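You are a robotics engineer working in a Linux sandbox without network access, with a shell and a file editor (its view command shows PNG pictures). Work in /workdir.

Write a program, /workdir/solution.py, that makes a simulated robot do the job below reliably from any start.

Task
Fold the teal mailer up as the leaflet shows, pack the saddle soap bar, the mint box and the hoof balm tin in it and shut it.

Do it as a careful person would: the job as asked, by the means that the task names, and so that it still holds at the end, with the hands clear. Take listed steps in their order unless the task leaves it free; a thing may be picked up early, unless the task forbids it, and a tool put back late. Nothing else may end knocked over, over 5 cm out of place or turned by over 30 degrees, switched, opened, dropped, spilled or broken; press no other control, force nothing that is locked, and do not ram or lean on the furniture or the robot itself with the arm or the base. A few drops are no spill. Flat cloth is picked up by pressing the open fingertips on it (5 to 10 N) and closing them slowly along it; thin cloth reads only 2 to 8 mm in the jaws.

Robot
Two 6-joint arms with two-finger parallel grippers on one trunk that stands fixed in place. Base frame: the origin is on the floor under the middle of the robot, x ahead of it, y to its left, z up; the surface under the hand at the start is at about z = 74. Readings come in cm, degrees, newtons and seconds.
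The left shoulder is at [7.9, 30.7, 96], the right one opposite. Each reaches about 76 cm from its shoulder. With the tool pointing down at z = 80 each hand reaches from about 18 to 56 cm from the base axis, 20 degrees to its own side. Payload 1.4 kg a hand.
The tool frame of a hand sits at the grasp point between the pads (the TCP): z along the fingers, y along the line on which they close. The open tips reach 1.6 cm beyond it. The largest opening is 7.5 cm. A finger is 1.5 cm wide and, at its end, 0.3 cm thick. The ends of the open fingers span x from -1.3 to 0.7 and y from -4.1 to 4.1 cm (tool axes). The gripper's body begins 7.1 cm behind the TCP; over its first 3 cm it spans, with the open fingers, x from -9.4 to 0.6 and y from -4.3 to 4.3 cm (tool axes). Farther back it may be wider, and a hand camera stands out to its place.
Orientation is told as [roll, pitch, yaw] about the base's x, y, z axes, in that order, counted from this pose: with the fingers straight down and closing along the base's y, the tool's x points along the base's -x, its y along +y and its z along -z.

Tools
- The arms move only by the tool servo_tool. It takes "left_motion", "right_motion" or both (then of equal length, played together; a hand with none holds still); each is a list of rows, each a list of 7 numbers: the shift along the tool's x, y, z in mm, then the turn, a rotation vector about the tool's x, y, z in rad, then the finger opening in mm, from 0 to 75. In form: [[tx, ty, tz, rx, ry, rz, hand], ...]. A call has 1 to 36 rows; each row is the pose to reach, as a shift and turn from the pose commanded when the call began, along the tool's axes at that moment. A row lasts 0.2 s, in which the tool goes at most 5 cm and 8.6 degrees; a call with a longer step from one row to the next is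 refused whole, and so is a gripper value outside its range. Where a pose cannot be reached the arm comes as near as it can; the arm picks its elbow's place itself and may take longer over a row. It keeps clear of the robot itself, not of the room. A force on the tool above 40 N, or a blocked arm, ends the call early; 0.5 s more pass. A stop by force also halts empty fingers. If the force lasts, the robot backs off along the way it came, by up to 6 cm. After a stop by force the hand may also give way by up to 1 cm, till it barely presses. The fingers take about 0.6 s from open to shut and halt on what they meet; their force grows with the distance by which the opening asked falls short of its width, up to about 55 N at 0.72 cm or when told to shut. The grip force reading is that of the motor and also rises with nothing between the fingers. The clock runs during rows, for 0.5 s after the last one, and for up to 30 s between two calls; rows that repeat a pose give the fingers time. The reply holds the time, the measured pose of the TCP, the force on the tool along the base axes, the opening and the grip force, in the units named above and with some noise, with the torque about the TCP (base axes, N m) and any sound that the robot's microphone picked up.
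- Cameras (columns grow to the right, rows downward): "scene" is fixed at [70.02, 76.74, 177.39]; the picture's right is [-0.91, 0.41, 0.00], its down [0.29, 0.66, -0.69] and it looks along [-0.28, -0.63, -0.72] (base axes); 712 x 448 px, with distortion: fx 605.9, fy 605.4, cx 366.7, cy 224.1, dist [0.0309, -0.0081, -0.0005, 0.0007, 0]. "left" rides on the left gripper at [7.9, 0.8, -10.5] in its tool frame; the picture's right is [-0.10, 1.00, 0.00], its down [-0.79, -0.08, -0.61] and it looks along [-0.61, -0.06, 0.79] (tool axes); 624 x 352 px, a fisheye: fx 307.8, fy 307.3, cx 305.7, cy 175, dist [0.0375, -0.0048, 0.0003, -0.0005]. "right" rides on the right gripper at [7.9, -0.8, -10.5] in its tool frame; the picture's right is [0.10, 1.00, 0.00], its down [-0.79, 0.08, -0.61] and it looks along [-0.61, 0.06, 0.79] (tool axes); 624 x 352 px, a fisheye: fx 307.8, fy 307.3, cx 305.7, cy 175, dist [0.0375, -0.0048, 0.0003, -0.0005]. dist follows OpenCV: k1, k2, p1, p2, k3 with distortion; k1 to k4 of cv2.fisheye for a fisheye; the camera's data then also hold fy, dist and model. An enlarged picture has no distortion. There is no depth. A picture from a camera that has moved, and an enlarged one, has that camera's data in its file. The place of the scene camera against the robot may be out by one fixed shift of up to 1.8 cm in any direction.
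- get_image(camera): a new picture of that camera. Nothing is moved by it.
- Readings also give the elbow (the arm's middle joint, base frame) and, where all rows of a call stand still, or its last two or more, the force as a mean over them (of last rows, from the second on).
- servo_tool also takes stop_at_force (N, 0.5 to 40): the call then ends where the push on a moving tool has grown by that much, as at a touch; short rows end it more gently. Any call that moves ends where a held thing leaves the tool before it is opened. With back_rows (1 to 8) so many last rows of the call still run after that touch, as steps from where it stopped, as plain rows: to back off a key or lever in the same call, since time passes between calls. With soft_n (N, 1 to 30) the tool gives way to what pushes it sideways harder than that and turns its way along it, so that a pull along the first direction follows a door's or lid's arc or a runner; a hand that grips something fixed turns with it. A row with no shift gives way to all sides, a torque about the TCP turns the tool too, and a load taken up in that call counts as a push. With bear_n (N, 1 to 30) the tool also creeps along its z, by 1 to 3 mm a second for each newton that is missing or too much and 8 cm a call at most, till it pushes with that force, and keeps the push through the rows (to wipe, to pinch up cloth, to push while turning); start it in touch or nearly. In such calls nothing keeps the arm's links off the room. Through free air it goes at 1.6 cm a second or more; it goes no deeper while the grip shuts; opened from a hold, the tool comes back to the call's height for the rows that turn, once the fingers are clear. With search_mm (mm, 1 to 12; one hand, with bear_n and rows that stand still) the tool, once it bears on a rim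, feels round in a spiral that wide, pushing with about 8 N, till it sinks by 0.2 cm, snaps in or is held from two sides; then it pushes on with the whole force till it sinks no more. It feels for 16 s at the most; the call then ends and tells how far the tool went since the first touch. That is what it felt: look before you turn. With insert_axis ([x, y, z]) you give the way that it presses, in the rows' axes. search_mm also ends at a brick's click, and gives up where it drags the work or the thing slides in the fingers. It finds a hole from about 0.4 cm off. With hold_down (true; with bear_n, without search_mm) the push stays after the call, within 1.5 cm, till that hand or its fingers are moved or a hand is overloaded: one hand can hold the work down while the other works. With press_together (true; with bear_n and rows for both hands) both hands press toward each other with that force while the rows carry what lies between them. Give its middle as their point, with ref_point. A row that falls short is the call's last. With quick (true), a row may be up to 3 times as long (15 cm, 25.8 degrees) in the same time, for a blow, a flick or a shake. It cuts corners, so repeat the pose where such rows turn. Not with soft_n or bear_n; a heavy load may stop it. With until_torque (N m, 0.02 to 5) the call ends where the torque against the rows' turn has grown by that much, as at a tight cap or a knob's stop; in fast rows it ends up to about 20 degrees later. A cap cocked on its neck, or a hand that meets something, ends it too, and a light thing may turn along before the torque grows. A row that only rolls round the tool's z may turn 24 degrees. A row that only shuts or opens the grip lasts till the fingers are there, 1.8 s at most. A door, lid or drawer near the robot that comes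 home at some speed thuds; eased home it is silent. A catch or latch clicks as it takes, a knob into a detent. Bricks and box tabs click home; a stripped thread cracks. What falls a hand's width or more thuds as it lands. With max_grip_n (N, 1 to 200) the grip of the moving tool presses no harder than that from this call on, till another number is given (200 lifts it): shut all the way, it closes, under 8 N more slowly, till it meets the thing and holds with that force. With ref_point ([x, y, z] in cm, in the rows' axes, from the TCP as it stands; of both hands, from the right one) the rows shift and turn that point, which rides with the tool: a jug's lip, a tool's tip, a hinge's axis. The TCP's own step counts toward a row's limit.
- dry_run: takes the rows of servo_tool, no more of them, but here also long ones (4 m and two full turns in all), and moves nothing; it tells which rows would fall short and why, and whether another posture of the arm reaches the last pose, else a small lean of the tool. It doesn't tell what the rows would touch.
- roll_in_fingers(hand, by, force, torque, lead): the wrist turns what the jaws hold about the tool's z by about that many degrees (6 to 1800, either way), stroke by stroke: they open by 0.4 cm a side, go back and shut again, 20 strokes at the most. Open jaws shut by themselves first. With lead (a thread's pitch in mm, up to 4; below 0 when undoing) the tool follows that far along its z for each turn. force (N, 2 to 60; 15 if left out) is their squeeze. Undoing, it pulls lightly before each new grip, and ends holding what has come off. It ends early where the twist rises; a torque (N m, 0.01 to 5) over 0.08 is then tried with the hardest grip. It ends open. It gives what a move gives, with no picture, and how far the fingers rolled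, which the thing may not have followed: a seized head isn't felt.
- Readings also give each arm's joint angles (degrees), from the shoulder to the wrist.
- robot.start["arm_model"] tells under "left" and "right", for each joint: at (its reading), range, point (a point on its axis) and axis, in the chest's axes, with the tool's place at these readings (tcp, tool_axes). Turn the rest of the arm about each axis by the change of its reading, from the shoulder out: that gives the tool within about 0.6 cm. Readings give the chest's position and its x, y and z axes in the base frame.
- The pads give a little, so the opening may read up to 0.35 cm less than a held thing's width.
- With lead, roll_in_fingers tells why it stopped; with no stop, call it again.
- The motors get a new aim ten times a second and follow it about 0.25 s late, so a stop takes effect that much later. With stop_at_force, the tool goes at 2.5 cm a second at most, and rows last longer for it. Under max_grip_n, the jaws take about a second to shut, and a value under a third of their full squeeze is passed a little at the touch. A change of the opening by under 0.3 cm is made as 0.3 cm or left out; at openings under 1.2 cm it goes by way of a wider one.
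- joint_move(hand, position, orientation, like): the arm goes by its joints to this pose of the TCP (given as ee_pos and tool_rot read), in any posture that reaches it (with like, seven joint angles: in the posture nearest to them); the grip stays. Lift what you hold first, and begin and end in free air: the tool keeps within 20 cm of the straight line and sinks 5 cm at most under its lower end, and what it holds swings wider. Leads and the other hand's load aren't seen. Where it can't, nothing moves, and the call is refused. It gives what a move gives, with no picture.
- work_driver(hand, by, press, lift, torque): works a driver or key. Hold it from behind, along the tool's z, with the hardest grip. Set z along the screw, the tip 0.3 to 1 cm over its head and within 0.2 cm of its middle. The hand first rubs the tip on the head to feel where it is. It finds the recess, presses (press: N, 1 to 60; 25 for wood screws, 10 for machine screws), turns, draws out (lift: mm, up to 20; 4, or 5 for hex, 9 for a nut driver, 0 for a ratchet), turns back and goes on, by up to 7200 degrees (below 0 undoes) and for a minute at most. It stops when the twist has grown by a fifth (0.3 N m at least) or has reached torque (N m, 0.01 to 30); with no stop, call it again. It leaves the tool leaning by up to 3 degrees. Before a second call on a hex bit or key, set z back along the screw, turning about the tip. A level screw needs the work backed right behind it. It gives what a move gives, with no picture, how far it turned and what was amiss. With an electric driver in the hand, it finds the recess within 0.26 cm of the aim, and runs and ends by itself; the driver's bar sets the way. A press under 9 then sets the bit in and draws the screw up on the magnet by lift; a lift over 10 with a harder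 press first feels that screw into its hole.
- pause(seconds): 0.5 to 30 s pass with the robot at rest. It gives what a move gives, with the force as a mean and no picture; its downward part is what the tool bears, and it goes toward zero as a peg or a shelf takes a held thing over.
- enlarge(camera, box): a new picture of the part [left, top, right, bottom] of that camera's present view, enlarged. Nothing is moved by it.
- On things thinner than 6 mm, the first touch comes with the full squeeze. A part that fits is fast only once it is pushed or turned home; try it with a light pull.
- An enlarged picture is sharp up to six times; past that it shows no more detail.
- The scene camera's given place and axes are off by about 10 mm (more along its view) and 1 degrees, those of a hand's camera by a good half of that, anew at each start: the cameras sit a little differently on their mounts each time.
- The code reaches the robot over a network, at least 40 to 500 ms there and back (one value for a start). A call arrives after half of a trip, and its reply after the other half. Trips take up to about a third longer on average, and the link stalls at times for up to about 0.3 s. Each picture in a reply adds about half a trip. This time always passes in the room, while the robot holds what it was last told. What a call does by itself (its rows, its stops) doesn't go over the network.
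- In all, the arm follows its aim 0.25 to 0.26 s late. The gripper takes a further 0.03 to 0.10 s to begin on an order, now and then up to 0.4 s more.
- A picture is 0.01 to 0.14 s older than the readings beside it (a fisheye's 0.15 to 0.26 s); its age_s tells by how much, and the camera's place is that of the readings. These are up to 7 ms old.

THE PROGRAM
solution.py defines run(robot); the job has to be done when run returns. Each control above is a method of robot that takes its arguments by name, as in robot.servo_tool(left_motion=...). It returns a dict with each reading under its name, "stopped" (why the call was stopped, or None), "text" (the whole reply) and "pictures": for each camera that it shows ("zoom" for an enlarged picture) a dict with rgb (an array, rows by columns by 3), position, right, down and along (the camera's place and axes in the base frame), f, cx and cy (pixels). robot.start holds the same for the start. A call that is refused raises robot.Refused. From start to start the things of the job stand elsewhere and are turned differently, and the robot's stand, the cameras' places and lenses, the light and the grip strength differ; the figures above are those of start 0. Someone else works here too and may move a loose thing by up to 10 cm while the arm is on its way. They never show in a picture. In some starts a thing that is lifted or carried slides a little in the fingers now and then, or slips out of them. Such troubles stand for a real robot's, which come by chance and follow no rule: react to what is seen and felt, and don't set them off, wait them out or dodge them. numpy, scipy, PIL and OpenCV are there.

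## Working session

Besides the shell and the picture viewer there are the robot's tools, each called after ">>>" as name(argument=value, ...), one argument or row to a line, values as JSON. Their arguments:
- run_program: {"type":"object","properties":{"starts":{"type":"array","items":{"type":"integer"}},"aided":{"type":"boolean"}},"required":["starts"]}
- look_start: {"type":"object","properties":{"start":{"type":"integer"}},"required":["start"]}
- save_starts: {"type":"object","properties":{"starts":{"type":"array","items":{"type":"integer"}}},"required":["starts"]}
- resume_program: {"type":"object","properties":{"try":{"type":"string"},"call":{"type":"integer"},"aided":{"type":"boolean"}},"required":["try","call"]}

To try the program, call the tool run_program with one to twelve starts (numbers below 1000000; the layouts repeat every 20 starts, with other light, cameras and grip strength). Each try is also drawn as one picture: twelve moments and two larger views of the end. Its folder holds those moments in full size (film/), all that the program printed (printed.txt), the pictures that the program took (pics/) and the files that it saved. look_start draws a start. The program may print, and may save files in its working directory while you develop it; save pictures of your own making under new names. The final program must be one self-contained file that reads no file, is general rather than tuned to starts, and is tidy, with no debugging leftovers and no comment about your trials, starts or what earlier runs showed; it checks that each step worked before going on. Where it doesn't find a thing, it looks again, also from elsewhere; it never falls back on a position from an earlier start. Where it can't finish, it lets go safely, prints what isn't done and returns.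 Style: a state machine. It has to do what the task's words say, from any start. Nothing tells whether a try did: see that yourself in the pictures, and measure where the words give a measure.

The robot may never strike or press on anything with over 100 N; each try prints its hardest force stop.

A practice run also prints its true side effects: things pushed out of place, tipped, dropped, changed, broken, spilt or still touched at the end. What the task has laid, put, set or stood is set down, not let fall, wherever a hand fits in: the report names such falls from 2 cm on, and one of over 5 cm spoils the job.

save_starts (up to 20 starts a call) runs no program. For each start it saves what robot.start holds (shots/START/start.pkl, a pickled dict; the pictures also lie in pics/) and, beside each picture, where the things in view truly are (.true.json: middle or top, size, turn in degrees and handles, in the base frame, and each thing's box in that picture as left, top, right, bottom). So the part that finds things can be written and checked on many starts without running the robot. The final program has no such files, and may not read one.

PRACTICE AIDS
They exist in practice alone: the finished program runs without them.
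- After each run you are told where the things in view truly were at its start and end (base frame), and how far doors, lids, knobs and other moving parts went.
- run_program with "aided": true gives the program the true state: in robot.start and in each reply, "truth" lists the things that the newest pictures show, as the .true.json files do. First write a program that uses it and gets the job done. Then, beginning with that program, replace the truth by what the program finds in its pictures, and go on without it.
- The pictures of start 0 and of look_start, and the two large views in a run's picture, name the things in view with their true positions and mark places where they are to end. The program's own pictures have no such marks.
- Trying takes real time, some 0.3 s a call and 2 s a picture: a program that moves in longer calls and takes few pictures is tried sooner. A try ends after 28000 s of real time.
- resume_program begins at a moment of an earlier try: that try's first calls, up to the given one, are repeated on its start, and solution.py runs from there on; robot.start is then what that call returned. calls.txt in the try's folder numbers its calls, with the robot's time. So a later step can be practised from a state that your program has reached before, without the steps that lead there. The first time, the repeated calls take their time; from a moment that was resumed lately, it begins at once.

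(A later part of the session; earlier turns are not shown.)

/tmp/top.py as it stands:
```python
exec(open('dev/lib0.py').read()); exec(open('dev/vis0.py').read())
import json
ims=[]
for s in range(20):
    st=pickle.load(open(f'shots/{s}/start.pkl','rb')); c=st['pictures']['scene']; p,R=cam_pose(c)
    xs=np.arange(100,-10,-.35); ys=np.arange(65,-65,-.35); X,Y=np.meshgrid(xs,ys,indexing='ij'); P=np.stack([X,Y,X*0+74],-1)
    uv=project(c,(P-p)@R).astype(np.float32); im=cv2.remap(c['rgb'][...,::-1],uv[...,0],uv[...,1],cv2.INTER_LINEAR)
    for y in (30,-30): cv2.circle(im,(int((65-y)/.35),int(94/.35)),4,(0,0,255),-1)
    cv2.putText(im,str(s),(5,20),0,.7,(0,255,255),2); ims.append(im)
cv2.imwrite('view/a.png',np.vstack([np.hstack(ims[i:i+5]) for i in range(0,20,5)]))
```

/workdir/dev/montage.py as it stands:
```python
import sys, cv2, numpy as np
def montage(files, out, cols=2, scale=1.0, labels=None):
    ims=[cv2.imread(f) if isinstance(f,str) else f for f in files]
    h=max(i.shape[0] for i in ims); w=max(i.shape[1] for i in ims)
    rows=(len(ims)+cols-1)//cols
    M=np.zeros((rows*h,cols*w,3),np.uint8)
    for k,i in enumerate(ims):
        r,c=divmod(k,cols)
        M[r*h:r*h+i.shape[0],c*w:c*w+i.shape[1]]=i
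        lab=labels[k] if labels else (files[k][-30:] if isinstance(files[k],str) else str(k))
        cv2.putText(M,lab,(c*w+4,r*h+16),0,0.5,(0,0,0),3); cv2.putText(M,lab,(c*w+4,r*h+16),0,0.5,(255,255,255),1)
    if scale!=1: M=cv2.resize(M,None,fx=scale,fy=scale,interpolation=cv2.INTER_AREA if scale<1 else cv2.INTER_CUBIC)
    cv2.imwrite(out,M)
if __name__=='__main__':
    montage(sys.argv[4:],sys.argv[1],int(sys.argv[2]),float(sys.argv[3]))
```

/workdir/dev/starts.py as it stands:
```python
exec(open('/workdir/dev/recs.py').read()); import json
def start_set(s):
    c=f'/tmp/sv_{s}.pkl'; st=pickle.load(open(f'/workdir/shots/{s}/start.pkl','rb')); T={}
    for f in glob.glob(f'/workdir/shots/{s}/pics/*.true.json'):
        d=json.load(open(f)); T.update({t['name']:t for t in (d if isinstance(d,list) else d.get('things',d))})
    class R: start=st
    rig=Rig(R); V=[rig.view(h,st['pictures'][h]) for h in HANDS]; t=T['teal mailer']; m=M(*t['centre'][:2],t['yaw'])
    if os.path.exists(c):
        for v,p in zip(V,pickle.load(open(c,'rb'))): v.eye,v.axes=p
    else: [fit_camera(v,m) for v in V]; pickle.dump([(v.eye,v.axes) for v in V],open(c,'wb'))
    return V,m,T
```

```bash
cd /workdir; sed -n 260,503p src/b_model.py
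```

```text
    grid = np.stack([*np.meshgrid(*[np.arange(-60, 61) * MAP_STEP] * 2), np.zeros((121, 121))], -1)
    results = []
    for yaw in range(-180, 180, 4):
        shape = (panel_at(grid @ rot(EZ, yaw)) >= 0).astype(np.float32)
        scores = cv2.matchTemplate(evidence, 2 * shape - cv2.dilate(shape, np.ones((13, 13))), cv2.TM_CCORR)
        _, score, _, (column, row) = cv2.minMaxLoc(scores)
        results.append((score / shape.sum(), MAP_X[column], MAP_Y[row], yaw))
    score, x, y, yaw = max(results)
    return Mailer({'x': x, 'y': y, 'yaw': yaw}) if score > 0.3 else None


def calibrate(arms, sessions):
    """Fits both arms' errors to sessions of (blank, views whose cameras were fitted to that blank). Gives the
    blanks' true places and each view's misfit; the views' cameras are moved along with their blank."""
    seen = [(number, view, blank.local(view.eye), blank.R.T @ view.axes,
             np.linalg.cholesky(np.linalg.inv(np.linalg.inv(view.information + 1e-3 * np.eye(6)) + POSE_NOISE)).T)
            for number, (blank, views) in enumerate(sessions) for view in views]
    count = 2 * len(Arm.PRIOR)

    def misfits(x):
        for arm, errors in zip(arms.values(), x[:count].reshape(2, -1)):
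            arm.errors = Arm.PRIOR + errors * Arm.SPREAD
        rows = []
        for number, view, eye, axes, weight in seen:
            *origin, yaw = x[count:].reshape(-1, 3)[number]
            R, arm = rot(EZ, yaw), arms[view.hand]
            view.eye, view.axes = vec(*origin, TABLE) + R @ eye, R @ axes
            eye, axes = arm.camera(view.q + arm.deviation(view.q, view.lead))
            rows.append(weight @ np.r_[eye - view.eye, logrot(axes @ view.axes.T)])
        return np.array(rows)

    first = np.r_[np.ravel([(arm.errors - Arm.PRIOR) / Arm.SPREAD for arm in arms.values()]),
                  [blank[key] for blank, _ in sessions for key in PLACE]]
    x = least_squares(lambda y: np.r_[misfits(y).ravel(), y[:count]], first, method='lm', ftol=1e-4).x
    misfit = np.sqrt((misfits(x) ** 2).mean(1))
    return [blank.but(dict(zip(PLACE, place))) for (blank, _), place in zip(sessions, x[count:].reshape(-1, 3))], misfit


class Evidence:
    """Rays through a picture, each weighted by how well a teal face would explain its pixels."""

    def __init__(self, view, centre):
        typical = np.percentile(np.r_[view.teal[view.teal > 0.25], 0.5], 70)
        teal = np.clip(view.teal / typical, 0, 1)
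        smooth, free = cv2.GaussianBlur(teal, (0, 0), 2.5), view.hidden < 0.5
        grid = np.zeros_like(free)
        grid[3::6, 3::6] = True
        rim = (np.abs(teal - smooth) > 0.12) & (smooth > 0.15) & (np.indices(teal.shape).sum(0) % 3 == 0)
        weight = 36 * grid * np.clip(4 * teal - 2.2, -1, 0.7) + 15 * rim * (teal - smooth)
        rows, columns = np.nonzero((grid | rim) & free)
        rays = view.rays(np.c_[columns, rows])
        near = np.linalg.norm(np.cross(centre - view.eye, rays), axis=1) < 27
        self.eye, self.rays, self.weight, self.memory = view.eye, rays[near], weight[rows, columns][near], {}

    def score(self, mailer):
        return self.weight[mailer.cast(self.eye, self.rays, self.memory)[1]].sum()


def search_near(views, expected):
    """The rough place of a mailer that is folded as expected but has been moved."""
    evidence, shifts = [Evidence(view, expected.origin) for view in views], np.arange(-12, 13, 4)
    return max((expected.but({'x': expected['x'] + x, 'y': expected['y'] + y, 'yaw': expected['yaw'] + yaw})
                for x in shifts for y in shifts for yaw in range(-45, 46, 15)),
               key=lambda mailer: sum(part.score(mailer) for part in evidence))


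RANGES = {'front': (0, 120), 'back': (0, 120), 'lid': (-70, 95), 'tuck': (-20, 120), 'ear': (-70, 130),
          'wing': (-40, 130), 'outer': (0, 92), 'top': (0, 100), 'inner': (0, 110)}
SIDE_STATES = [(0, 0, 0), (15, 0, 5), (45, 5, 10), (45, 20, 60), (60, 40, 80), (75, 60, 100), (90, 84, 96)]


def alternatives(mailer, name):
    """Other ways in which this crease, and those that go with it, may stand."""
    *hand, kind = name.split()
    angles = np.arange(*RANGES[kind], 5.0)
    changes = [{name: angle} for angle in angles]
    if kind == 'back':
        changes += [{'back': angle, 'lid': mailer['lid'] + share * (mailer['back'] - angle)}
                    for angle in angles for share in (1, 1.5) if abs(mailer['back'] - angle) < 25]
    if kind == 'lid':
        changes += [{'lid': angle, 'tuck': 180 - angle} for angle in np.arange(60, 92, 2.5)]
    if kind == 'outer':
        changes += [dict(zip(side_creases(*hand), state)) for state in SIDE_STATES]
    return changes


def side_creases(hand):
    return [f'{hand} {part}' for part in ('outer', 'top', 'inner', 'front ear', 'back ear')]


def fit_edges(views, mailer, creases, reach):
    """Fits the mailer, and a little each camera, to the edges in the pictures; also gives the share that agree."""
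    keys, edges = PLACE + creases, [match_edges(view, mailer, reach) for view in views]
    spread = np.r_[2, 2, 5, np.full(len(creases), 6), np.tile(vec(0.1, 0.1, 0.1, 0.25, 0.25, 0.25), len(views))]

    def moved(x):
        return mailer.but({key: mailer[key] + change for key, change in zip(keys, x)})

    def errors(x):
        shape, nudges = moved(x), x[len(keys):].reshape(-1, 6)
        return np.concatenate([edge_errors(view, shape, found, nudged((view.eye, view.axes), nudge))
                               for view, found, nudge in zip(views, edges, nudges)])

    x = robust_step(errors, np.zeros(len(spread)), spread, max(reach / 5, 0.6))[0]
    return moved(x), (np.abs(errors(x)) < 1.5).sum() / max(sum(len(found.index) for found in edges), 150)


def own_edges(view, mailer, name):
    """A judge of how well one panel's rim meets those edges in the picture that no other panel explains."""
    own = RIM_PANEL == NAMES.index(name)
    others = match_edges(view, mailer, 3, ~own)
    taken = KDTree(others.target[others.found])

    def judge(other):
        edges = match_edges(view, other, 4, own)
        return (taken.query(edges.target[edges.found])[0] > 4).sum() - (~edges.found).sum()

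    return judge


def estimate(views, expected, creases):
    """The mailer as the pictures show it, and the share of its edges that they bear out.
    The other creases, and those that can't be seen, stay as expected."""
    evidence = [Evidence(view, expected.world(vec(0, 4, 4))) for view in views]

    def best(mailer, changes, judges=()):
        def merit(other):
            surprise = np.minimum([abs(other[name] - expected[name]) for name in creases], 30).sum()
            sunk = np.maximum(TABLE - 0.4 - other.place(RIM_PANEL[::20], RIM_POINT[::20])[:, 2], 0).sum()
            return (sum(part.score(other) for part in evidence) + 20 * sum(judge(other) for judge in judges)
                    - 5 * surprise - 100 * sunk)

        return max([mailer] + [mailer.but(change) for change in changes], key=merit)

    mailer = expected
    for sizes, reaches in (((4, 2, 1, 0.5), (10, 7, 5)), ((0.5,), (6, 5, 4, 3)), ((), (4, 3, 2))):
        for size in sizes:
            before = None
            while mailer is not before:
                before, mailer = mailer, best(mailer, [{key: mailer[key] + sign * size * (3 if key == 'yaw' else 1)}
                                                       for key in PLACE for sign in (-1, 1)])
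        for name in creases:
            judges = [own_edges(view, mailer, name) for view in views if not sizes]
            mailer = best(mailer, alternatives(mailer, name), judges)
        for reach in reaches:
            mailer, agreement = fit_edges(views, mailer, creases, reach)
    return mailer, agreement


# ---------------------------------------------------------------- the table and the things on it

def on_map(layer, points):
    cells = np.round((points[..., :2] - MAP_POINTS[0, 0, :2]) / MAP_STEP).astype(int)
    return layer[np.clip(cells[..., 1], 0, len(MAP_Y) - 1), np.clip(cells[..., 0], 0, len(MAP_X) - 1)]


def depth_inside(region):
    """Each map cell's distance from the region's rim, above 0 inside."""
    inside, outside = (cv2.distanceTransform(part.astype(np.uint8), cv2.DIST_L2, 5) for part in (region, ~region))
    return MAP_STEP * (inside - outside)


class Ground:
    """Maps of how far each place lies inside the table top, and before whatever stands behind the free top."""

    def __init__(self, views, blank):
        top = panel_at(blank.local(MAP_POINTS)) >= 0
        for view in views:
            wood = np.median([np.percentile(other.warmth[other.hidden < 0.5], 75) for other in views if other.hand == view.hand])
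            top |= sample(view.warmth, view.project(MAP_POINTS), 0) > 0.58 * wood
        top = depth_inside(depth_inside(depth_inside(top) > 0.9) > -5.5) > 4.5
        parts = cv2.connectedComponents(top.astype(np.uint8))[1]
        top = parts == on_map(parts, blank.origin)
        behind = np.any([on_map(top, share * MAP_POINTS) for share in np.arange(0.5, 1, 0.05)], 0)
        self.table, self.room = depth_inside(top), depth_inside(top | ~behind)


Item = namedtuple('Item', 'name length width height colour slot')
Spot = namedtuple('Spot', 'centre heading fit')
ITEMS = [Item('saddle soap bar', 7.2, 4.4, 1.8, 'yellow', -4.0),
         Item('mint box', 7.6, 4.0, 1.7, 'red', 1.4),
         Item('hoof balm tin', 5.0, 5.0, 1.8, 'green', 5.0)]


def tint(view, item):
    """How much each pixel speaks for this thing (1) or against it (-1); card and fingers may hide it."""
    red, green, blue = np.moveaxis(np.log(cv2.GaussianBlur(view.rgb.astype(np.float32), (0, 0), 0.7) + 4), -1, 0)
    reddish, yellowish = red - green, green - blue
    card = (reddish < -0.36) & (yellowish < -0.35 * reddish)
    hue, warmth = np.degrees(np.arctan2(reddish, yellowish)), reddish + yellowish
    wood = (yellowish > 0.25) & (np.abs(hue - 30) < 9)
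    wood_hue, wood_warmth = np.median(np.r_[hue[wood], 28]), np.median(np.r_[warmth[wood], 0.65])
    shown = {'yellow': (hue > -8) & (hue < wood_hue - 7) & (yellowish > 0.25),
             'red': (hue > wood_hue + 22) & (hue < 125) & (reddish > 0.2),
             'green': (warmth < wood_warmth - 0.4) & ~card & ((view.hidden < 0.5) | (green > 4.6))}[item.colour]
    shown = cv2.morphologyEx(shown.astype(np.uint8), cv2.MORPH_CLOSE, np.ones((5, 5), np.uint8))
    return np.select([shown > 0, view.hidden > 0.5, card], [1, 0, -0.2], -1).astype(np.float32)


def beside_item(item, places, points):
    """How far points (level, n, 2) lie outside the thing, seen from above, for each of its places (x, y, heading)."""
    x, y = np.moveaxis(points[:, None] - places[:, None, :2], -1, 0)
    if item.length == item.width:
        return np.hypot(x[0], y[0]) - item.width / 2        # a tin's wall mirrors the table: only its top counts
    cos, sin = cosd(places[:, 2:]), sind(places[:, 2:])
    return np.maximum(np.abs(cos * x + sin * y) - item.length / 2, np.abs(cos * y - sin * x) - item.width / 2).min(0)


def fit_item(item, view, image, guess):
    """Fits the thing's outline to the pixels round guess, a point on its top."""
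    distance = np.linalg.norm(guess - view.eye)
    offsets = np.linspace(-8, 8, 80) * view.focal[0] / distance
    pixels = view.project(guess) + np.stack(np.meshgrid(offsets, offsets), -1)
    rays, depths = view.rays(pixels.reshape(-1, 2)), guess[2] - view.eye[2] - np.linspace(0, item.height, 4)
    points = (view.eye + depths[:, None, None] * rays / np.minimum(rays[:, 2:], -0.05))[..., :2]
    near = np.linalg.norm(points[0] - guess[:2], axis=1) < 8
    points, votes = points[:, near], sample(image, pixels, 0).ravel()[near]

    def best(places):
        return places[(np.clip(0.5 - beside_item(item, places, points) / 0.25, 0, 1) @ votes).argmax()]

    around = np.stack(np.meshgrid(*[vec(0, -1, 1)] * 3), -1).reshape(-1, 3)
    place = best(np.array([vec(*guess[:2], heading) + 1.2 * step for heading in range(0, 180, 15) for step in around[::3]]))
    for size in (0.8, 0.4, 0.4, 0.2, 0.2, 0.1, 0.1, 0.05):
        place = best(place + around * size * vec(1, 1, 15))
    beside = beside_item(item, place[None], points)[0]
    inside, ring = votes[beside < 0], votes[(beside > 0.6) & (beside < 2)]
    fit = inside.sum() / (len(inside) + 1) - 1.5 * (ring > 0.5).sum() / ((np.abs(ring) > 0.1).sum() + 1) - distance / 300
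    return Spot(vec(*place[:2], guess[2] - item.height), place[2], fit)


def find_item(item, views, allowed, floor=0.0):
    """Where the thing lies, among the points that allowed() lets pass, by the view that shows it best; or None."""
    top, spots = MAP_POINTS + (floor + item.height) * EZ, []
    for view in views:
        image = tint(view, item)
        disc = cv2.blur((sample(image, view.project(top), 0) > 0.5).astype(np.float32), (7, 7))
        promise = (disc - 2 * cv2.blur(disc, (25, 25))) * allowed(top)
        for _ in range(3):
            if promise.max() > 0.1:
                guess = top.reshape(-1, 3)[promise.argmax()]
                spots.append(fit_item(item, view, image, guess))
                promise[np.linalg.norm(top - guess, axis=-1) < 6] = 0
    return max((spot for spot in spots if spot.fit > 0.25 and allowed(spot.centre)), key=lambda spot: spot.fit, default=None)
```

```bash
cd /workdir; grep -v "^  saw" runs/109_start20/log.txt | sed -n '1,16p;/pack saddle/,+12p' | cut -c1-200; sed -n 322,346p runs/109_start20/calls.txt | tr '\n' ' '; ls runs/109_start20/film runs/109_start20/rec_*find*| tr '\n' ' '; cat dev/fv.py; cat dev/gr.py
```

```text
0 t0 survey
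  cal 7 of 10 M(23.4,-10.1,-130)  off [ 0.14 -0.39 -2.54]
  find soap [63.5  6.7] 32 f0.81 err [ 0.8 -2. ]
  find mint [43.05 11.05] 119 f0.88 err [ 0.95 -1.35]
  find balm [ 25.15 -45.45] 0 f0.84 err [-0.85 -1.05]
  places M(38.5,0.0,-90)  M(38.5,4.0,-90)  right
16 t28 park saddle soap bar
  find soap [64.3   6.55] 32 f0.89 err [ 1.4  -1.95]
  find soap [64.15  6.7 ] 32 f0.91 err [ 1.35 -2.  ]
  find soap [63.8   7.25] 31 f0.89 err [ 1.3  -1.95]
park saddle soap bar - the saddle soap bar could not be taken
30 t91 look
33 t96 park mint box
  find mint [43.15 11.  ] 121 f0.89 err [ 1.05 -1.4 ]
  find mint [43.2  10.95] 121 f0.93 err [ 1.1  -1.45]
  find mint [51.25 23.25] 172 f0.90 err [ 1.45 -1.65]
321 t932 pack saddle soap bar
  find soap None
  find soap None
  find soap None
  find soap [64.35  8.75] 17 f0.62 err [ 1.15 -2.85]
  find soap [57.55 18.15] 20 f0.77 err [ 1.35 -2.45]
   ! 341 None ['heard: thud']
  find soap [51.5  27.45] 25 f0.90 err [ 2.   -2.05]
  find soap [51.4  27.35] 25 f0.91 err [ 1.9  -2.15]
  find soap [-4.67  1.16] -3 f0.84 err [ 1.3 -1.8]
359 t1036 shift
369 t1059 pack mint box
  find mint None
322 939.0 s servo_tool 323 942.5 s servo_tool 324 942.8 s get_image 325 943.2 s get_image 326 948.7 s servo_tool 327 949.0 s get_image 328 949.4 s get_image 329 953.6 s servo_tool 330 953.9 s get_image 331 954.4 s get_image 332 960.3 s servo_tool 333 960.6 s get_image 334 961.1 s get_image 335 969.5 s servo_tool 336 976.9 s servo_tool 337 982.0 s servo_tool 338 982.2 s get_image 339 982.7 s get_image 340 988.3 s servo_tool 341 995.7 s servo_tool 342 999.5 s servo_tool 343 999.8 s get_image 344 1003.3 s servo_tool 345 1003.6 s get_image 346 1005.5 s servo_tool runs/109_start20/rec_016_findh.pkl runs/109_start20/rec_016_findm.pkl runs/109_start20/rec_016_finds.pkl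 runs/109_start20/rec_021_finds.pkl runs/109_start20/rec_025_finds.pkl runs/109_start20/rec_029_finds.pkl runs/109_start20/rec_036_findm.pkl runs/109_start20/rec_038_findm.pkl runs/109_start20/rec_046_findm.pkl runs/109_start20/rec_325_finds.pkl runs/109_start20/rec_328_finds.pkl runs/109_start20/rec_331_finds.pkl runs/109_start20/rec_334_finds.pkl runs/109_start20/rec_339_finds.pkl runs/109_start20/rec_343_finds.pkl runs/109_start20/rec_345_finds.pkl runs/109_start20/rec_356_finds.pkl runs/109_start20/rec_372_findm.pkl runs/109_start20/rec_375_findm.pkl runs/109_start20/rec_378_findm.pkl runs/109_start20/rec_381_findm.pkl runs/109_start20/rec_384_findm.pkl runs/109_start20/rec_391_findm.pkl runs/109_start20/rec_398_findm.pkl runs/109_start20/rec_401_findm.pkl runs/109_start20/rec_404_findm.pkl runs/109_start20/rec_407_findm.pkl runs/109_start20/rec_414_findm.pkl runs/109_start20/rec_421_findm.pkl runs/109_start20/rec_424_findm.pkl runs/109_start20/rec_427_findm.pkl runs/109_start20/rec_430_findm.pkl runs/109_start20/rec_437_findm.pkl runs/109_start20/rec_444_findm.pkl runs/109_start20/rec_447_findm.pkl runs/109_start20/rec_450_findm.pkl runs/109_start20/rec_453_findm.pkl  runs/109_start20/film: 00_0s.png 01_40s.png 02_91s.png 03_135s.png 04_199s.png 05_293s.png 06_412s.png 07_577s.png 08_788s.png 09_923s.png 10_1085s.png 11_1247s.png """fv.py rec... : item records with tint -> view/a.png"""
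exec(open('/workdir/dev/recs.py').read())
import glob
ims=[]
for f in sys.argv[1:]:
    for g in sorted(glob.glob('/workdir/runs/'+f+'*')):
        r=load(g); it=next(i for i in ITEMS if i.name==r['item'])
        for v in r['views']:
            t=tint(v,it); im=v.rgb[...,::-1].copy()
            c,_=cv2.findContours((t>.5).astype(np.uint8),cv2.RETR_LIST,cv2.CHAIN_APPROX_NONE); cv2.drawContours(im,c,-1,(255,0,255),1)
            cv2.putText(im,g.split('/runs/')[1][:-4],(4,14),0,.45,(0,0,255),1); ims.append(im)
n=2 if len(ims)<=6 else 3
while len(ims)%n: ims.append(0*ims[0])
cv2.imwrite('/workdir/view/a.png',np.vstack([np.hstack(ims[i:i+n]) for i in range(0,len(ims),n)]))
"""gr.py RUN...: top views with the table map"""
exec(open('/workdir/dev/recs.py').read())
def survey(d):
    r=load(sorted(glob.glob(d+'/rec_*_findh.pkl'))[0]); return r['views'],Mailer(r['mailer']),r
def top(views,z=2.4):
    P=cv2.resize(MAP_POINTS,None,fx=z,fy=z); S=[]
    for v in views:
        px=v.project(P); im=sample(v.rgb[...,::-1].astype(np.float32),px,(np.nan,)*3); im[sample(v.hidden,px,1)>.5]=np.nan
        w=np.exp(-np.linalg.norm(P-v.eye,axis=-1)/5)[...,None]*np.isfinite(im); S.append((np.nan_to_num(im)*w,w))
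    return (sum(a for a,_ in S)/(sum(w for _,w in S)+1e-20)).astype(np.uint8)
if __name__=='__main__':
  I=[];L=[];z=2.4
  for a in sys.argv[1:]:
    for d in sorted(glob.glob(f'/workdir/runs/{a}*')):
        V,m,r=survey(d); g=Ground(V,m); im=top(V); pl=Plan(g)
        for lay,c in ((g.room,(255,0,0)),(g.table,(0,0,255))):
            cv2.drawContours(im,cv2.findContours((cv2.resize(lay,None,fx=z,fy=z)>0).astype(np.uint8),cv2.RETR_LIST,cv2.CHAIN_APPROX_NONE)[0],-1,c,1)
        for q,c in ((pl.first,(255,255,255)),(pl.work,(0,255,255))):
            for p in q.place(RIM_PANEL[::6],RIM_POINT[::6]): cv2.circle(im,tuple(int(x) for x in (p[:2]-MAP_POINTS[0,0,:2])/MAP_STEP*z),0,c,-1)
        I.append(np.ascontiguousarray(im[::-1].transpose(1,0,2)[::-1,::-1][:, ::-1])); L.append(d[14:]); print(d[14:],brief(pl.first),brief(pl.work),pl.lead)
  montage(I,'/workdir/view/a.png',2 if len(I)<5 else 3,1 if len(I)<5 else .85,L)
```

```bash
cd /workdir; python3 dev/gr.py 109_start20; cp view/a.png view/b.png; python3 dev/montage.py view/a.png 2 1 view/b.png runs/109_start20/film/01_40s.png runs/109_start20/film/09_923s.png runs/109_start20/film/10_1085s.png
```

```text
109_start20 M(38.5,0.0,-90)  M(38.5,4.0,-90)  right
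```

View /workdir/view/a.png

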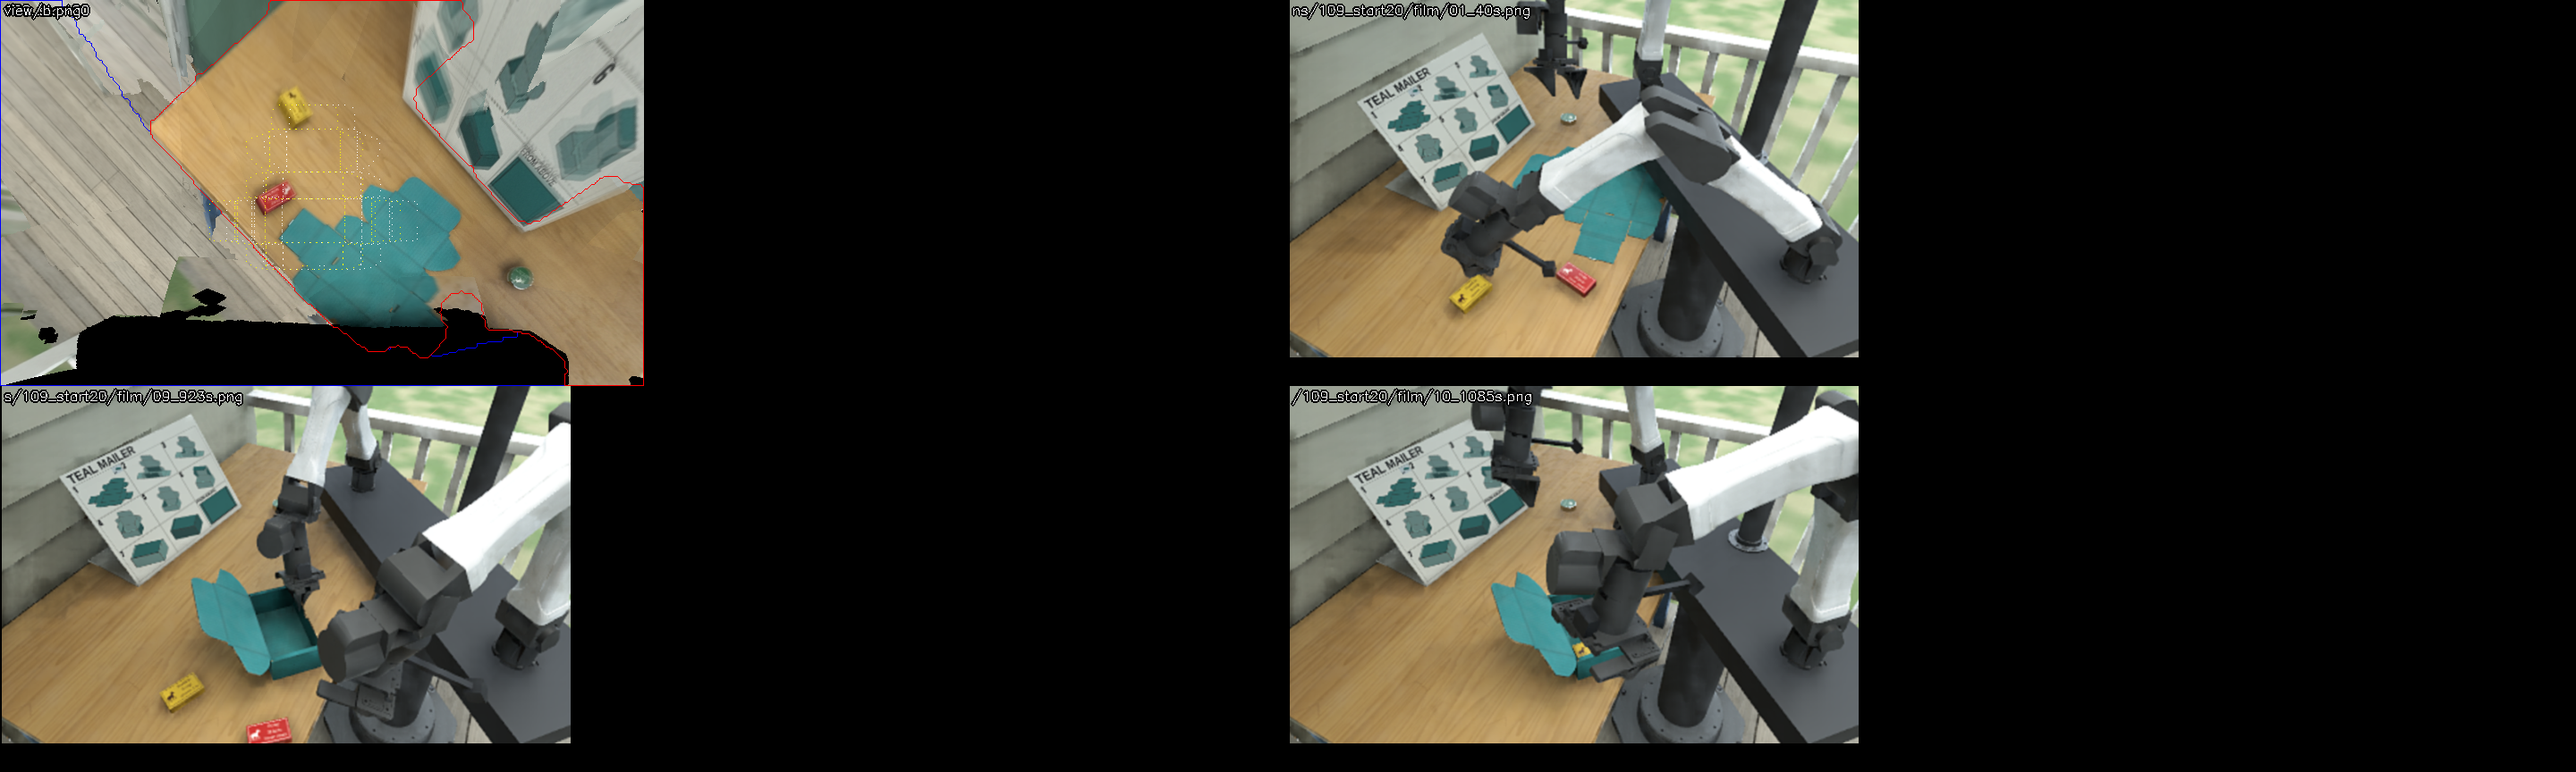

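```bash
cd /workdir; grep -h "^   !" runs/109_start20/log.txt | cut -c1-420 | head -3; cat dev/hooks.py | head -60; cat dev/dry2.py | head -40; cat dev/pk.py
```

```text
   ! 244 stopped in row 8 (right hand): the arm was blocked; the commanded pose is now the measured one []
   ! 271 stopped in row 8 (right hand): the held thing left the tool; the commanded pose is now the measured one ['stopped in row 8 (right hand): the held thing left the tool; the commanded pose is now the measured one']
   ! 280 None ['heard: click']


# ================================================================ development hooks
import sys, pickle, base64, time, traceback, zlib
np.set_printoptions(precision=2, suppress=True, linewidth=170)
SHORT={'front wall':'front','back wall':'back','lid':'lid','tuck flap':'tuck'}
for _h in HANDS:
    SHORT.update({f'{_h} front ear':f'{_h} front ear',f'{_h} back ear':f'{_h} back ear',f'{_h} lid wing':f'{_h} wing',f'{_h} outer wall':f'{_h} outer',f'{_h} wall top':f'{_h} top',f'{_h} inner wall':f'{_h} inner'})
def abbr(n): return ''.join(w[0] for w in n.split()) if ' ' in n else n
class Spy:
    """Counts calls and keeps the newest truth."""
    def __init__(s,robot,n=0):
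        s.robot=robot; s.n=n; s.start=robot.start; s.Refused=robot.Refused; s.truth={}; s.take(robot.start); s.time=robot.start.get('time',0); s.scene=robot.start['pictures'].get('scene')
    def take(s,r):
        s.new={t['name']:t for t in r.get('truth',[]) or []}; s.truth.update(s.new); s.time=r.get('time',getattr(s,'__dict__').get('time',0))
    def __getattr__(s,name):
        def call(**kw):
            r=getattr(s.robot,name)(**kw); s.n+=1
            if r.get('pictures'): s.take(r)
            s.time=r.get('time',s.time)
            extra=[l for l in r['text'].splitlines() if any(w in l.lower() for w in ('sound','click','heard','thud','short','could not','left the'))]
            if r.get('stopped') or extra: print('   !',s.n,r.get('stopped'),[e[:200] for e in extra])
            return r
        return call
    def mailer(s):
        m=s.truth['teal mailer']; v={'x':m['centre'][0],'y':m['centre'][1],'yaw':m['yaw']}
        v.update({SHORT[n[12:]]:t['now'] for n,t in s.truth.items() if n[12:] in SHORT and 'now' in t})
        return Mailer(v)
    def snap(s,tag='',at=(0,3,4),half=17):
        c=s.scene; d=s.mailer().world(at)-c['position']; z=d@c['along']; u=c['cx']+c['f']*(d@c['right'])/z; v=c['cy']+c['f']*(d@c['down'])/z; r=half*c['f']/z
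        s.enlarge(camera='scene',box=[int(b) for b in (max(0,u-r*1.5),max(0,v-r),min(712,u+r*1.5),min(448,v+r))])
        m=s.mailer(); seen={SHORT.get(n[12:]) for n in s.new}
        print(f"#{s.n} t{s.time:.0f} {tag} M({m['x']},{m['y']},{m['yaw']:.0f}) tilt{s.truth['teal mailer'].get('tilt')}",' '.join(f"{abbr(k)}{'=' if k in seen else '~'}{m[k]:.0f}" for k in NAMES[1:] if abs(m[k])>0.6),'?',','.join(abbr(k) for k in ('front','back','lid','tuck') if k not in seen))
        return m
def save(name,rig,**more):
    spy=rig.robot; rig.robot=None; reply=rig.reply; rig.reply={k:v for k,v in reply.items() if k!='pictures'}
    scene={k:v for k,v in spy.scene.items() if k!='rgb'}
    open(f'ck_{name}.pkl','wb').write(pickle.dumps(dict(n=spy.n,hands={h:a.__dict__|{'pose':tuple(a.pose),'aim':tuple(a.aim)[:2]} for h,a in rig.hands.items()},reply=rig.reply,sounds=rig.sounds,scene=scene,truth=spy.truth,more=more)))
    rig.robot=spy; rig.reply=reply; print('saved',name,'call',spy.n)
def restore(robot):
    d=pickle.loads(zlib.decompress(base64.b64decode(CHECKPOINT))); rig=Rig.__new__(Rig); rig.robot=Spy(robot,d['n']); rig.robot.scene=d['scene']; rig.robot.truth=d['truth']
    rig.reply=d['reply']; rig.sounds=d['sounds']; rig.hands={}
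    for h,a in d['hands'].items():
        rig.hands[h]=Hand.__new__(Hand); rig.hands[h].__dict__.update(a); rig.hands[h].pose=Pose(*a['pose']); rig.hands[h].aim=Pose(*a['aim'],a['pose'][2]); rig.adrift=False
    return rig,d['more']
def report(rig,m,hand,tag=''):
    p=rig.at(hand); w=rig.hands[hand].pose
    print(f"  {tag} {hand[0]} tip={m.local(p.tip)} e={(p.tip-w.tip)@m.R} dR={(logrot(p.R@w.R.T)@m.R).round(0)} g={p.gap}")
def keep_view(rig,hand,tag):
    v=rig.view(hand); m=rig.robot.mailer()
    pickle.dump(dict(hand=hand,picture=dict(rgb=v.rgb,f=v.focal[0],fy=v.focal[1],cx=v.centre[0],cy=v.centre[1],dist=v.lens[:-1][::-1]),q=v.q,lead=v.lead,pose=(v.eye,v.axes),truth=m.values),open(f'view_{rig.robot.n:03d}_{tag}.pkl','wb'))
    return v
def logged(body):
    def run(robot):
        out=sys.stdout; sys.stdout=open('log.txt','w',buffering=1)
        try: body(robot)
        except Exception: print(traceback.format_exc()[-900:])
        finally: sys.stdout=out
    return run
"""dry2.py layout: runs the job on an ideal robot and reports reach and clearances."""
import sys,glob,json,pickle
exec(open('/workdir/dev/top.py').read().split("if __name__")[0])
def truth(s):
    T={}
    for f in glob.glob(f'/workdir/shots/{s}/pics/*.true.json'):
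        d=json.load(open(f)); T.update({t['name']:t for t in (d if isinstance(d,list) else d.get('things',d))})
    return T
VERBOSE='-v' in sys.argv
class DryRig(Rig):
    t=0; job=None
    def play(rig,steps,**o):
        W={}; n=len(next(iter(steps.values()))); rig.t+=n*.2+.9
        def low(k,v,i,what):
            if k not in W or v<W[k][0]: W[k]=(v,i,what)
        f=sys._getframe(1)
        while f.f_code.co_name in ('move','go','play','both','travel','run'): f=f.f_back
        m=rig.job.mailer; tree=m and card_tree(m)
        for i in range(n):
            A={h:cloud(a.side,inverse(a.side,*(a.aim_at(steps[h][i]) if h in steps else a.aim)[:2])[0],a.pose.gap) for h,a in rig.hands.items()}
            if i%2 and i<n-1: continue
            C={}
            for h,a in rig.hands.items():
                q,mg=a.joints(a.pose); C[h]=c=cloud(a.side,q,a.pose.gap)
                if h not in steps: continue
                low('reach',mg,i,f'{h[0]} {q.round(0)}'); k=c[:,4]>0; z=c[k,2]-c[k,3]-TABLE; low('table',z.min(),i,h[0]+PART[int(c[k,4][z.argmin()])])
                low('platform',min(room(c),room(A[h])),i,h[0])
                if tree and (f.f_code.co_name in Job.__dict__ or f.f_code.co_name in Carrier.__dict__ or f.f_code.co_name!=rig.last or f.f_code.co_name in('hold','clasp','unclasp','let_go','drag')):
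                    k=c[:,4]>(0 if f.f_code.co_name not in Job.__dict__ else -1); d,j=tree[0].query(c[k,:3]); d=d-c[k,3]-CARD/2; low('card',d.min(),i,f'{h[0]}{PART[int(c[k,4][d.argmin()])]}/{NAMES[tree[1][j[d.argmin()]]]}')
            for key,a,b in (('hands',C['left'],C['right']),('aims',A['left'],A['right'])):
                low(key,apart(a,b),i,'')
        for h in steps: rig.hands[h].aim=rig.hands[h].aim_at(steps[h][-1])
        rig.last=f.f_code.co_name
        lim={'reach':5,'table':.25,'platform':.8,'hands':2.5,'aims':2,'card':.5}
        bad=[f'{k} {v:.1f}@{i}/{n} {w}' for k,(v,i,w) in W.items() if v<lim[k]]
        if bad: print(f'   {f.f_code.co_name}:{f.f_lineno}','; '.join(bad))
    def wait(rig,s=.5): rig.t+=s
    def at(rig,h): return rig.hands[h].pose._replace(gap=rig.job.width if rig.laden else .25)
    def view(rig,h,p=None): rig.t+=.5
class DryJob(Job):
"""pk.py starts...: simulated parking on survey records (or start pictures)"""
exec(open('/workdir/dev/starts.py').read()); exec(open('/workdir/dev/gr.py').read().split('if __name__')[0].split('\n',2)[2])
z=3
def job(s):
    D=[d for d in sorted(glob.glob(f'/workdir/runs/*_start{s}')) if glob.glob(d+'/rec_016_findh.pkl')]
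    if D: V,m,r=survey(D[-1])
    else: V,m,T=start_set(s)
    st=pickle.load(open(f'/workdir/shots/{s}/start.pkl','rb'))
    class R: start=st
    J=Job(R); J.mailer=m; J.ground=g=Ground(V,m); J.plan=pl=Plan(g); J.lead=pl.lead
    J.spots={it.name:sp for it in ITEMS if (sp:=J.find(it,V))}
    im=top(V,z); px=lambda p:tuple(int(x) for x in (p[:2]-MAP_POINTS[0,0,:2])/MAP_STEP*z)
    cv2.drawContours(im,cv2.findContours((cv2.resize(g.table,None,fx=z,fy=z)>0).astype(np.uint8),cv2.RETR_LIST,cv2.CHAIN_APPROX_NONE)[0],-1,(0,0,255),1)
    cv2.drawContours(im,cv2.findContours((cv2.resize(pl.clearance(MAP_POINTS,m),None,fx=z,fy=z)>0).astype(np.uint8),cv2.RETR_LIST,cv2.CHAIN_APPROX_NONE)[0],-1,(255,255,255),1)
    out=f'{s}{"" if D else "*"}: '
    for _ in range(8):
        state=J.next_state()
        if state[0]!='park': break
        it=next(i for i in ITEMS if i.name==state[1]); sp=J.spots.pop(it.name); t0=time.time(); gr=J.carrier.plan_grasp(it,sp,m,LEANS)
        new=J.parking_place(it,sp,49+min(gr.lean if gr else 20,15)/3)
        if not isinstance(new,Spot): new=Spot(new,bearing(hand_for(sp.centre),new),1)
        J.spots[it.name]=new; out+=f'{it.colour[0]}{sp.centre[:2].round()}->{new.centre[:2]} h{new.heading:.0f} in{on_map(g.table,footprint(it,*new[:2])).min():.1f} cl{pl.clearance(footprint(it,*new[:2]),m).min():.1f} {time.time()-t0:.1f}s; '
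        cv2.line(im,px(sp.centre),px(new.centre),(0,0,0),1)
    for it in ITEMS:
        if sp:=J.spots.get(it.name):
            c=sp.centre+np.array([(-1,-1,0),(-1,1,0),(1,1,0),(1,-1,0)])*vec(it.length,it.width,0)/2@rot(EZ,-sp.heading)
            cv2.polylines(im,[np.array([px(p) for p in c])],True,{'y':(0,255,255),'r':(0,0,255),'g':(0,255,0)}[it.colour[0]],2)
    return np.ascontiguousarray(im[int(20*z):int(280*z),int(30*z):int(160*z)].transpose(1,0,2)[::-1,::-1]),out
if __name__=='__main__':
    from multiprocessing import Pool
    S=[int(a) for a in sys.argv[1:]]; R=Pool(2).map(job,S)
    for _,o in R: print(o)
    montage([r[0] for r in R],'/workdir/view/a.png',2 if len(S)<=6 else 3,1 if len(S)<=6 else .65,[str(s) for s in S])
```

```bash
cd /workdir; cat dev/body.py; sed -n 40,90p dev/dry2.py; cat dev/starts.py | head -30
```

```text
# collision cloud of an arm: x,y,z,radius,part
PART=['tip','finger','body','motor','camera','wrist','arm']
_HC={}
def hand_cloud(gap,side,fine=False):
    key=(round(gap,1),side,fine)
    if key in _HC: return _HC[key]
    P=[]; s1,s2=(.4,.5) if fine else (.9,1.3)
    for d in np.linspace(0,8.7,1+int(8.7/s1)):
        xf=np.interp(d,[0,2,4,6,7.5,8.7],[-.8,-1.6,-2.8,-5.3,-8.5,-9.4])
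        for x in np.linspace(xf,.6,2+int((.6-xf)/s2)):
            for s in (-1,1):
                for t in (0,.3+.22*d): P.append((x,s*min(gap/2+t,max(4.3,gap/2+.3+.22*min(d,6))),1.6-d,0,0 if d<(1.5 if fine else 3) else 1))
    for d in np.linspace(8.7,11.7,1+int(3/s2)):
        for x in np.linspace(-9.4,.6,1+int(10/s2)):
            for y in np.linspace(-4.3,4.3,1+int(8.6/s2)):
                if d<8.8 or x in(-9.4,.6) or abs(y)==4.3: P.append((x,y,1.6-d,0,2))
    for d in (14,15.5,17,18.2): P.append((-4.4,0,1.6-d,3.1,3))
    for t in np.linspace(0,1,10 if fine else 6): P.append((-1.5+9.4*t,-.8*side*t,-13.5+3*t,.6+1.2*(t==1),4))
    _HC[key]=np.array(P); return _HC[key]
def cloud(side,q,gap,fine=False):
    c=forward(side,q); H=hand_cloud(gap,side,fine); P=[np.c_[c.tcp+H[:,:3]@c.R.T,H[:,3:]]]; _,sh,el,kn,wr,_=c.origins; out=-side*c.axes[4]; ax=c.axes[3]
    P.append([(*wr,3.5,5),(*(wr+3*out),3.6,5),(*(wr+5.8*out),3.7,5),(*((wr+kn)/2+2.5*out),2.5,5),(*(wr+kn)/2,3,5),(*(kn+1.2*ax),3.5,5),(*(kn-1.2*ax),3.5,5)])
    P.append([(*(el+(kn-el)*t),3.8,6) for t in np.linspace(.1,.9,8)])
    return np.concatenate(P)
class DryJob(Job):
    def survey(j):
        for pose in SURVEY: j.both(pose,SQUARE,rest=5)
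        j.mailer=j.blank; j.plan=Plan(j.ground); j.lead=j.plan.lead; j.spots=dict(j.true); print([p.origin[:2].tolist()+[p['yaw']] for p in (j.plan.first,j.plan.work)],j.lead)
    def fit_arms(j,b,v): return b
    def measure(j,v): return j.mailer
    def pick(j,item,*a): j.width=item.width; return super().pick(item,*a)
    def find(j,item,v,boxed=False): return j.true[item.name]
    def lock_side(j,h,*a): super().lock_side(h,*a); return True
    def attempt(j,state): print(f't{j.rig.t:.0f}',*state); super().attempt(state)
_set,_fetch=Carrier.set_down,Carrier.fetch
def set_down(c,item,g,centre,*a): _set(c,item,g,centre,*a); c.rig.job.true[item.name]=Spot(centre,g.heading,1); print('   set',centre[:2],g)
def fetch(c,item,spot,goal,m): r=c.rig.job.true[item.name]=_fetch(c,item,spot,goal,m); print('   fetched',spot.centre[:2],r.centre[:2]); return r
Carrier.set_down,Carrier.fetch=set_down,fetch
def ground_for(edge,foot,turn=0):
    g=Ground.__new__(Ground); u=MAP_POINTS@vec(cosd(turn),sind(turn),0); v=MAP_POINTS@vec(-sind(turn),cosd(turn),0); g.table=depth_inside((u>edge)&(u<foot+20*(np.abs(v)>22))&(np.abs(v)<(66 if turn else 54))); g.room=foot-u; return g
EDGE={0:(10.6,57.9,-44),7:(25,73,0),13:(26,74,0),1:(10,57,0),3:(10,58,0),16:(10,57,0),10:(20,68,0),6:(22,69,0),17:(25,73,0),15:(22,70,0),9:(22,70,0),12:(22,70,0)}
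if __name__=='__main__':
    s=int(sys.argv[1]); st=pickle.load(open(f'/workdir/shots/{s}/start.pkl','rb')); T=truth(s)
    class R: start=st; Refused=KeyError
    j=DryJob(R); j.rig.__class__=DryRig; j.rig.job=j; j.rig.last=''; m=T['teal mailer']; j.blank=M(*m['centre'][:2],m['yaw']); j.plan=None; j.ground=ground_for(*EDGE.get(s,(14,62,0)))
    j.true={i.name:Spot(vec(*T[i.name]['centre'][:2],TABLE),T[i.name]['yaw'],1) for i in ITEMS}
    if '-i' in sys.argv:
        for n in 'calibrate crease back_wall front_wall ears side tuck wing close'.split():
            def quiet(j,*a,f=getattr(Job,n)):
                p=DryRig.play; DryRig.play=lambda r,steps,**o:[setattr(r.hands[h],'aim',r.hands[h].aim_at(ps[-1])) for h,ps in steps.items()]; f(j,*a); DryRig.play=p
            setattr(DryJob,n,quiet)
        DryJob.attempt=Job.attempt
    j.run(); print('time',round(j.rig.t))
exec(open('/workdir/dev/recs.py').read()); import json
def start_set(s):
    c=f'/tmp/sv_{s}.pkl'; st=pickle.load(open(f'/workdir/shots/{s}/start.pkl','rb')); T={}
    for f in glob.glob(f'/workdir/shots/{s}/pics/*.true.json'):
        d=json.load(open(f)); T.update({t['name']:t for t in (d if isinstance(d,list) else d.get('things',d))})
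    class R: start=st
    rig=Rig(R); V=[rig.view(h,st['pictures'][h]) for h in HANDS]; t=T['teal mailer']; m=M(*t['centre'][:2],t['yaw'])
    if os.path.exists(c):
        for v,p in zip(V,pickle.load(open(c,'rb'))): v.eye,v.axes=p
    else: [fit_camera(v,m) for v in V]; pickle.dump([(v.eye,v.axes) for v in V],open(c,'wb'))
    return V,m,T
```

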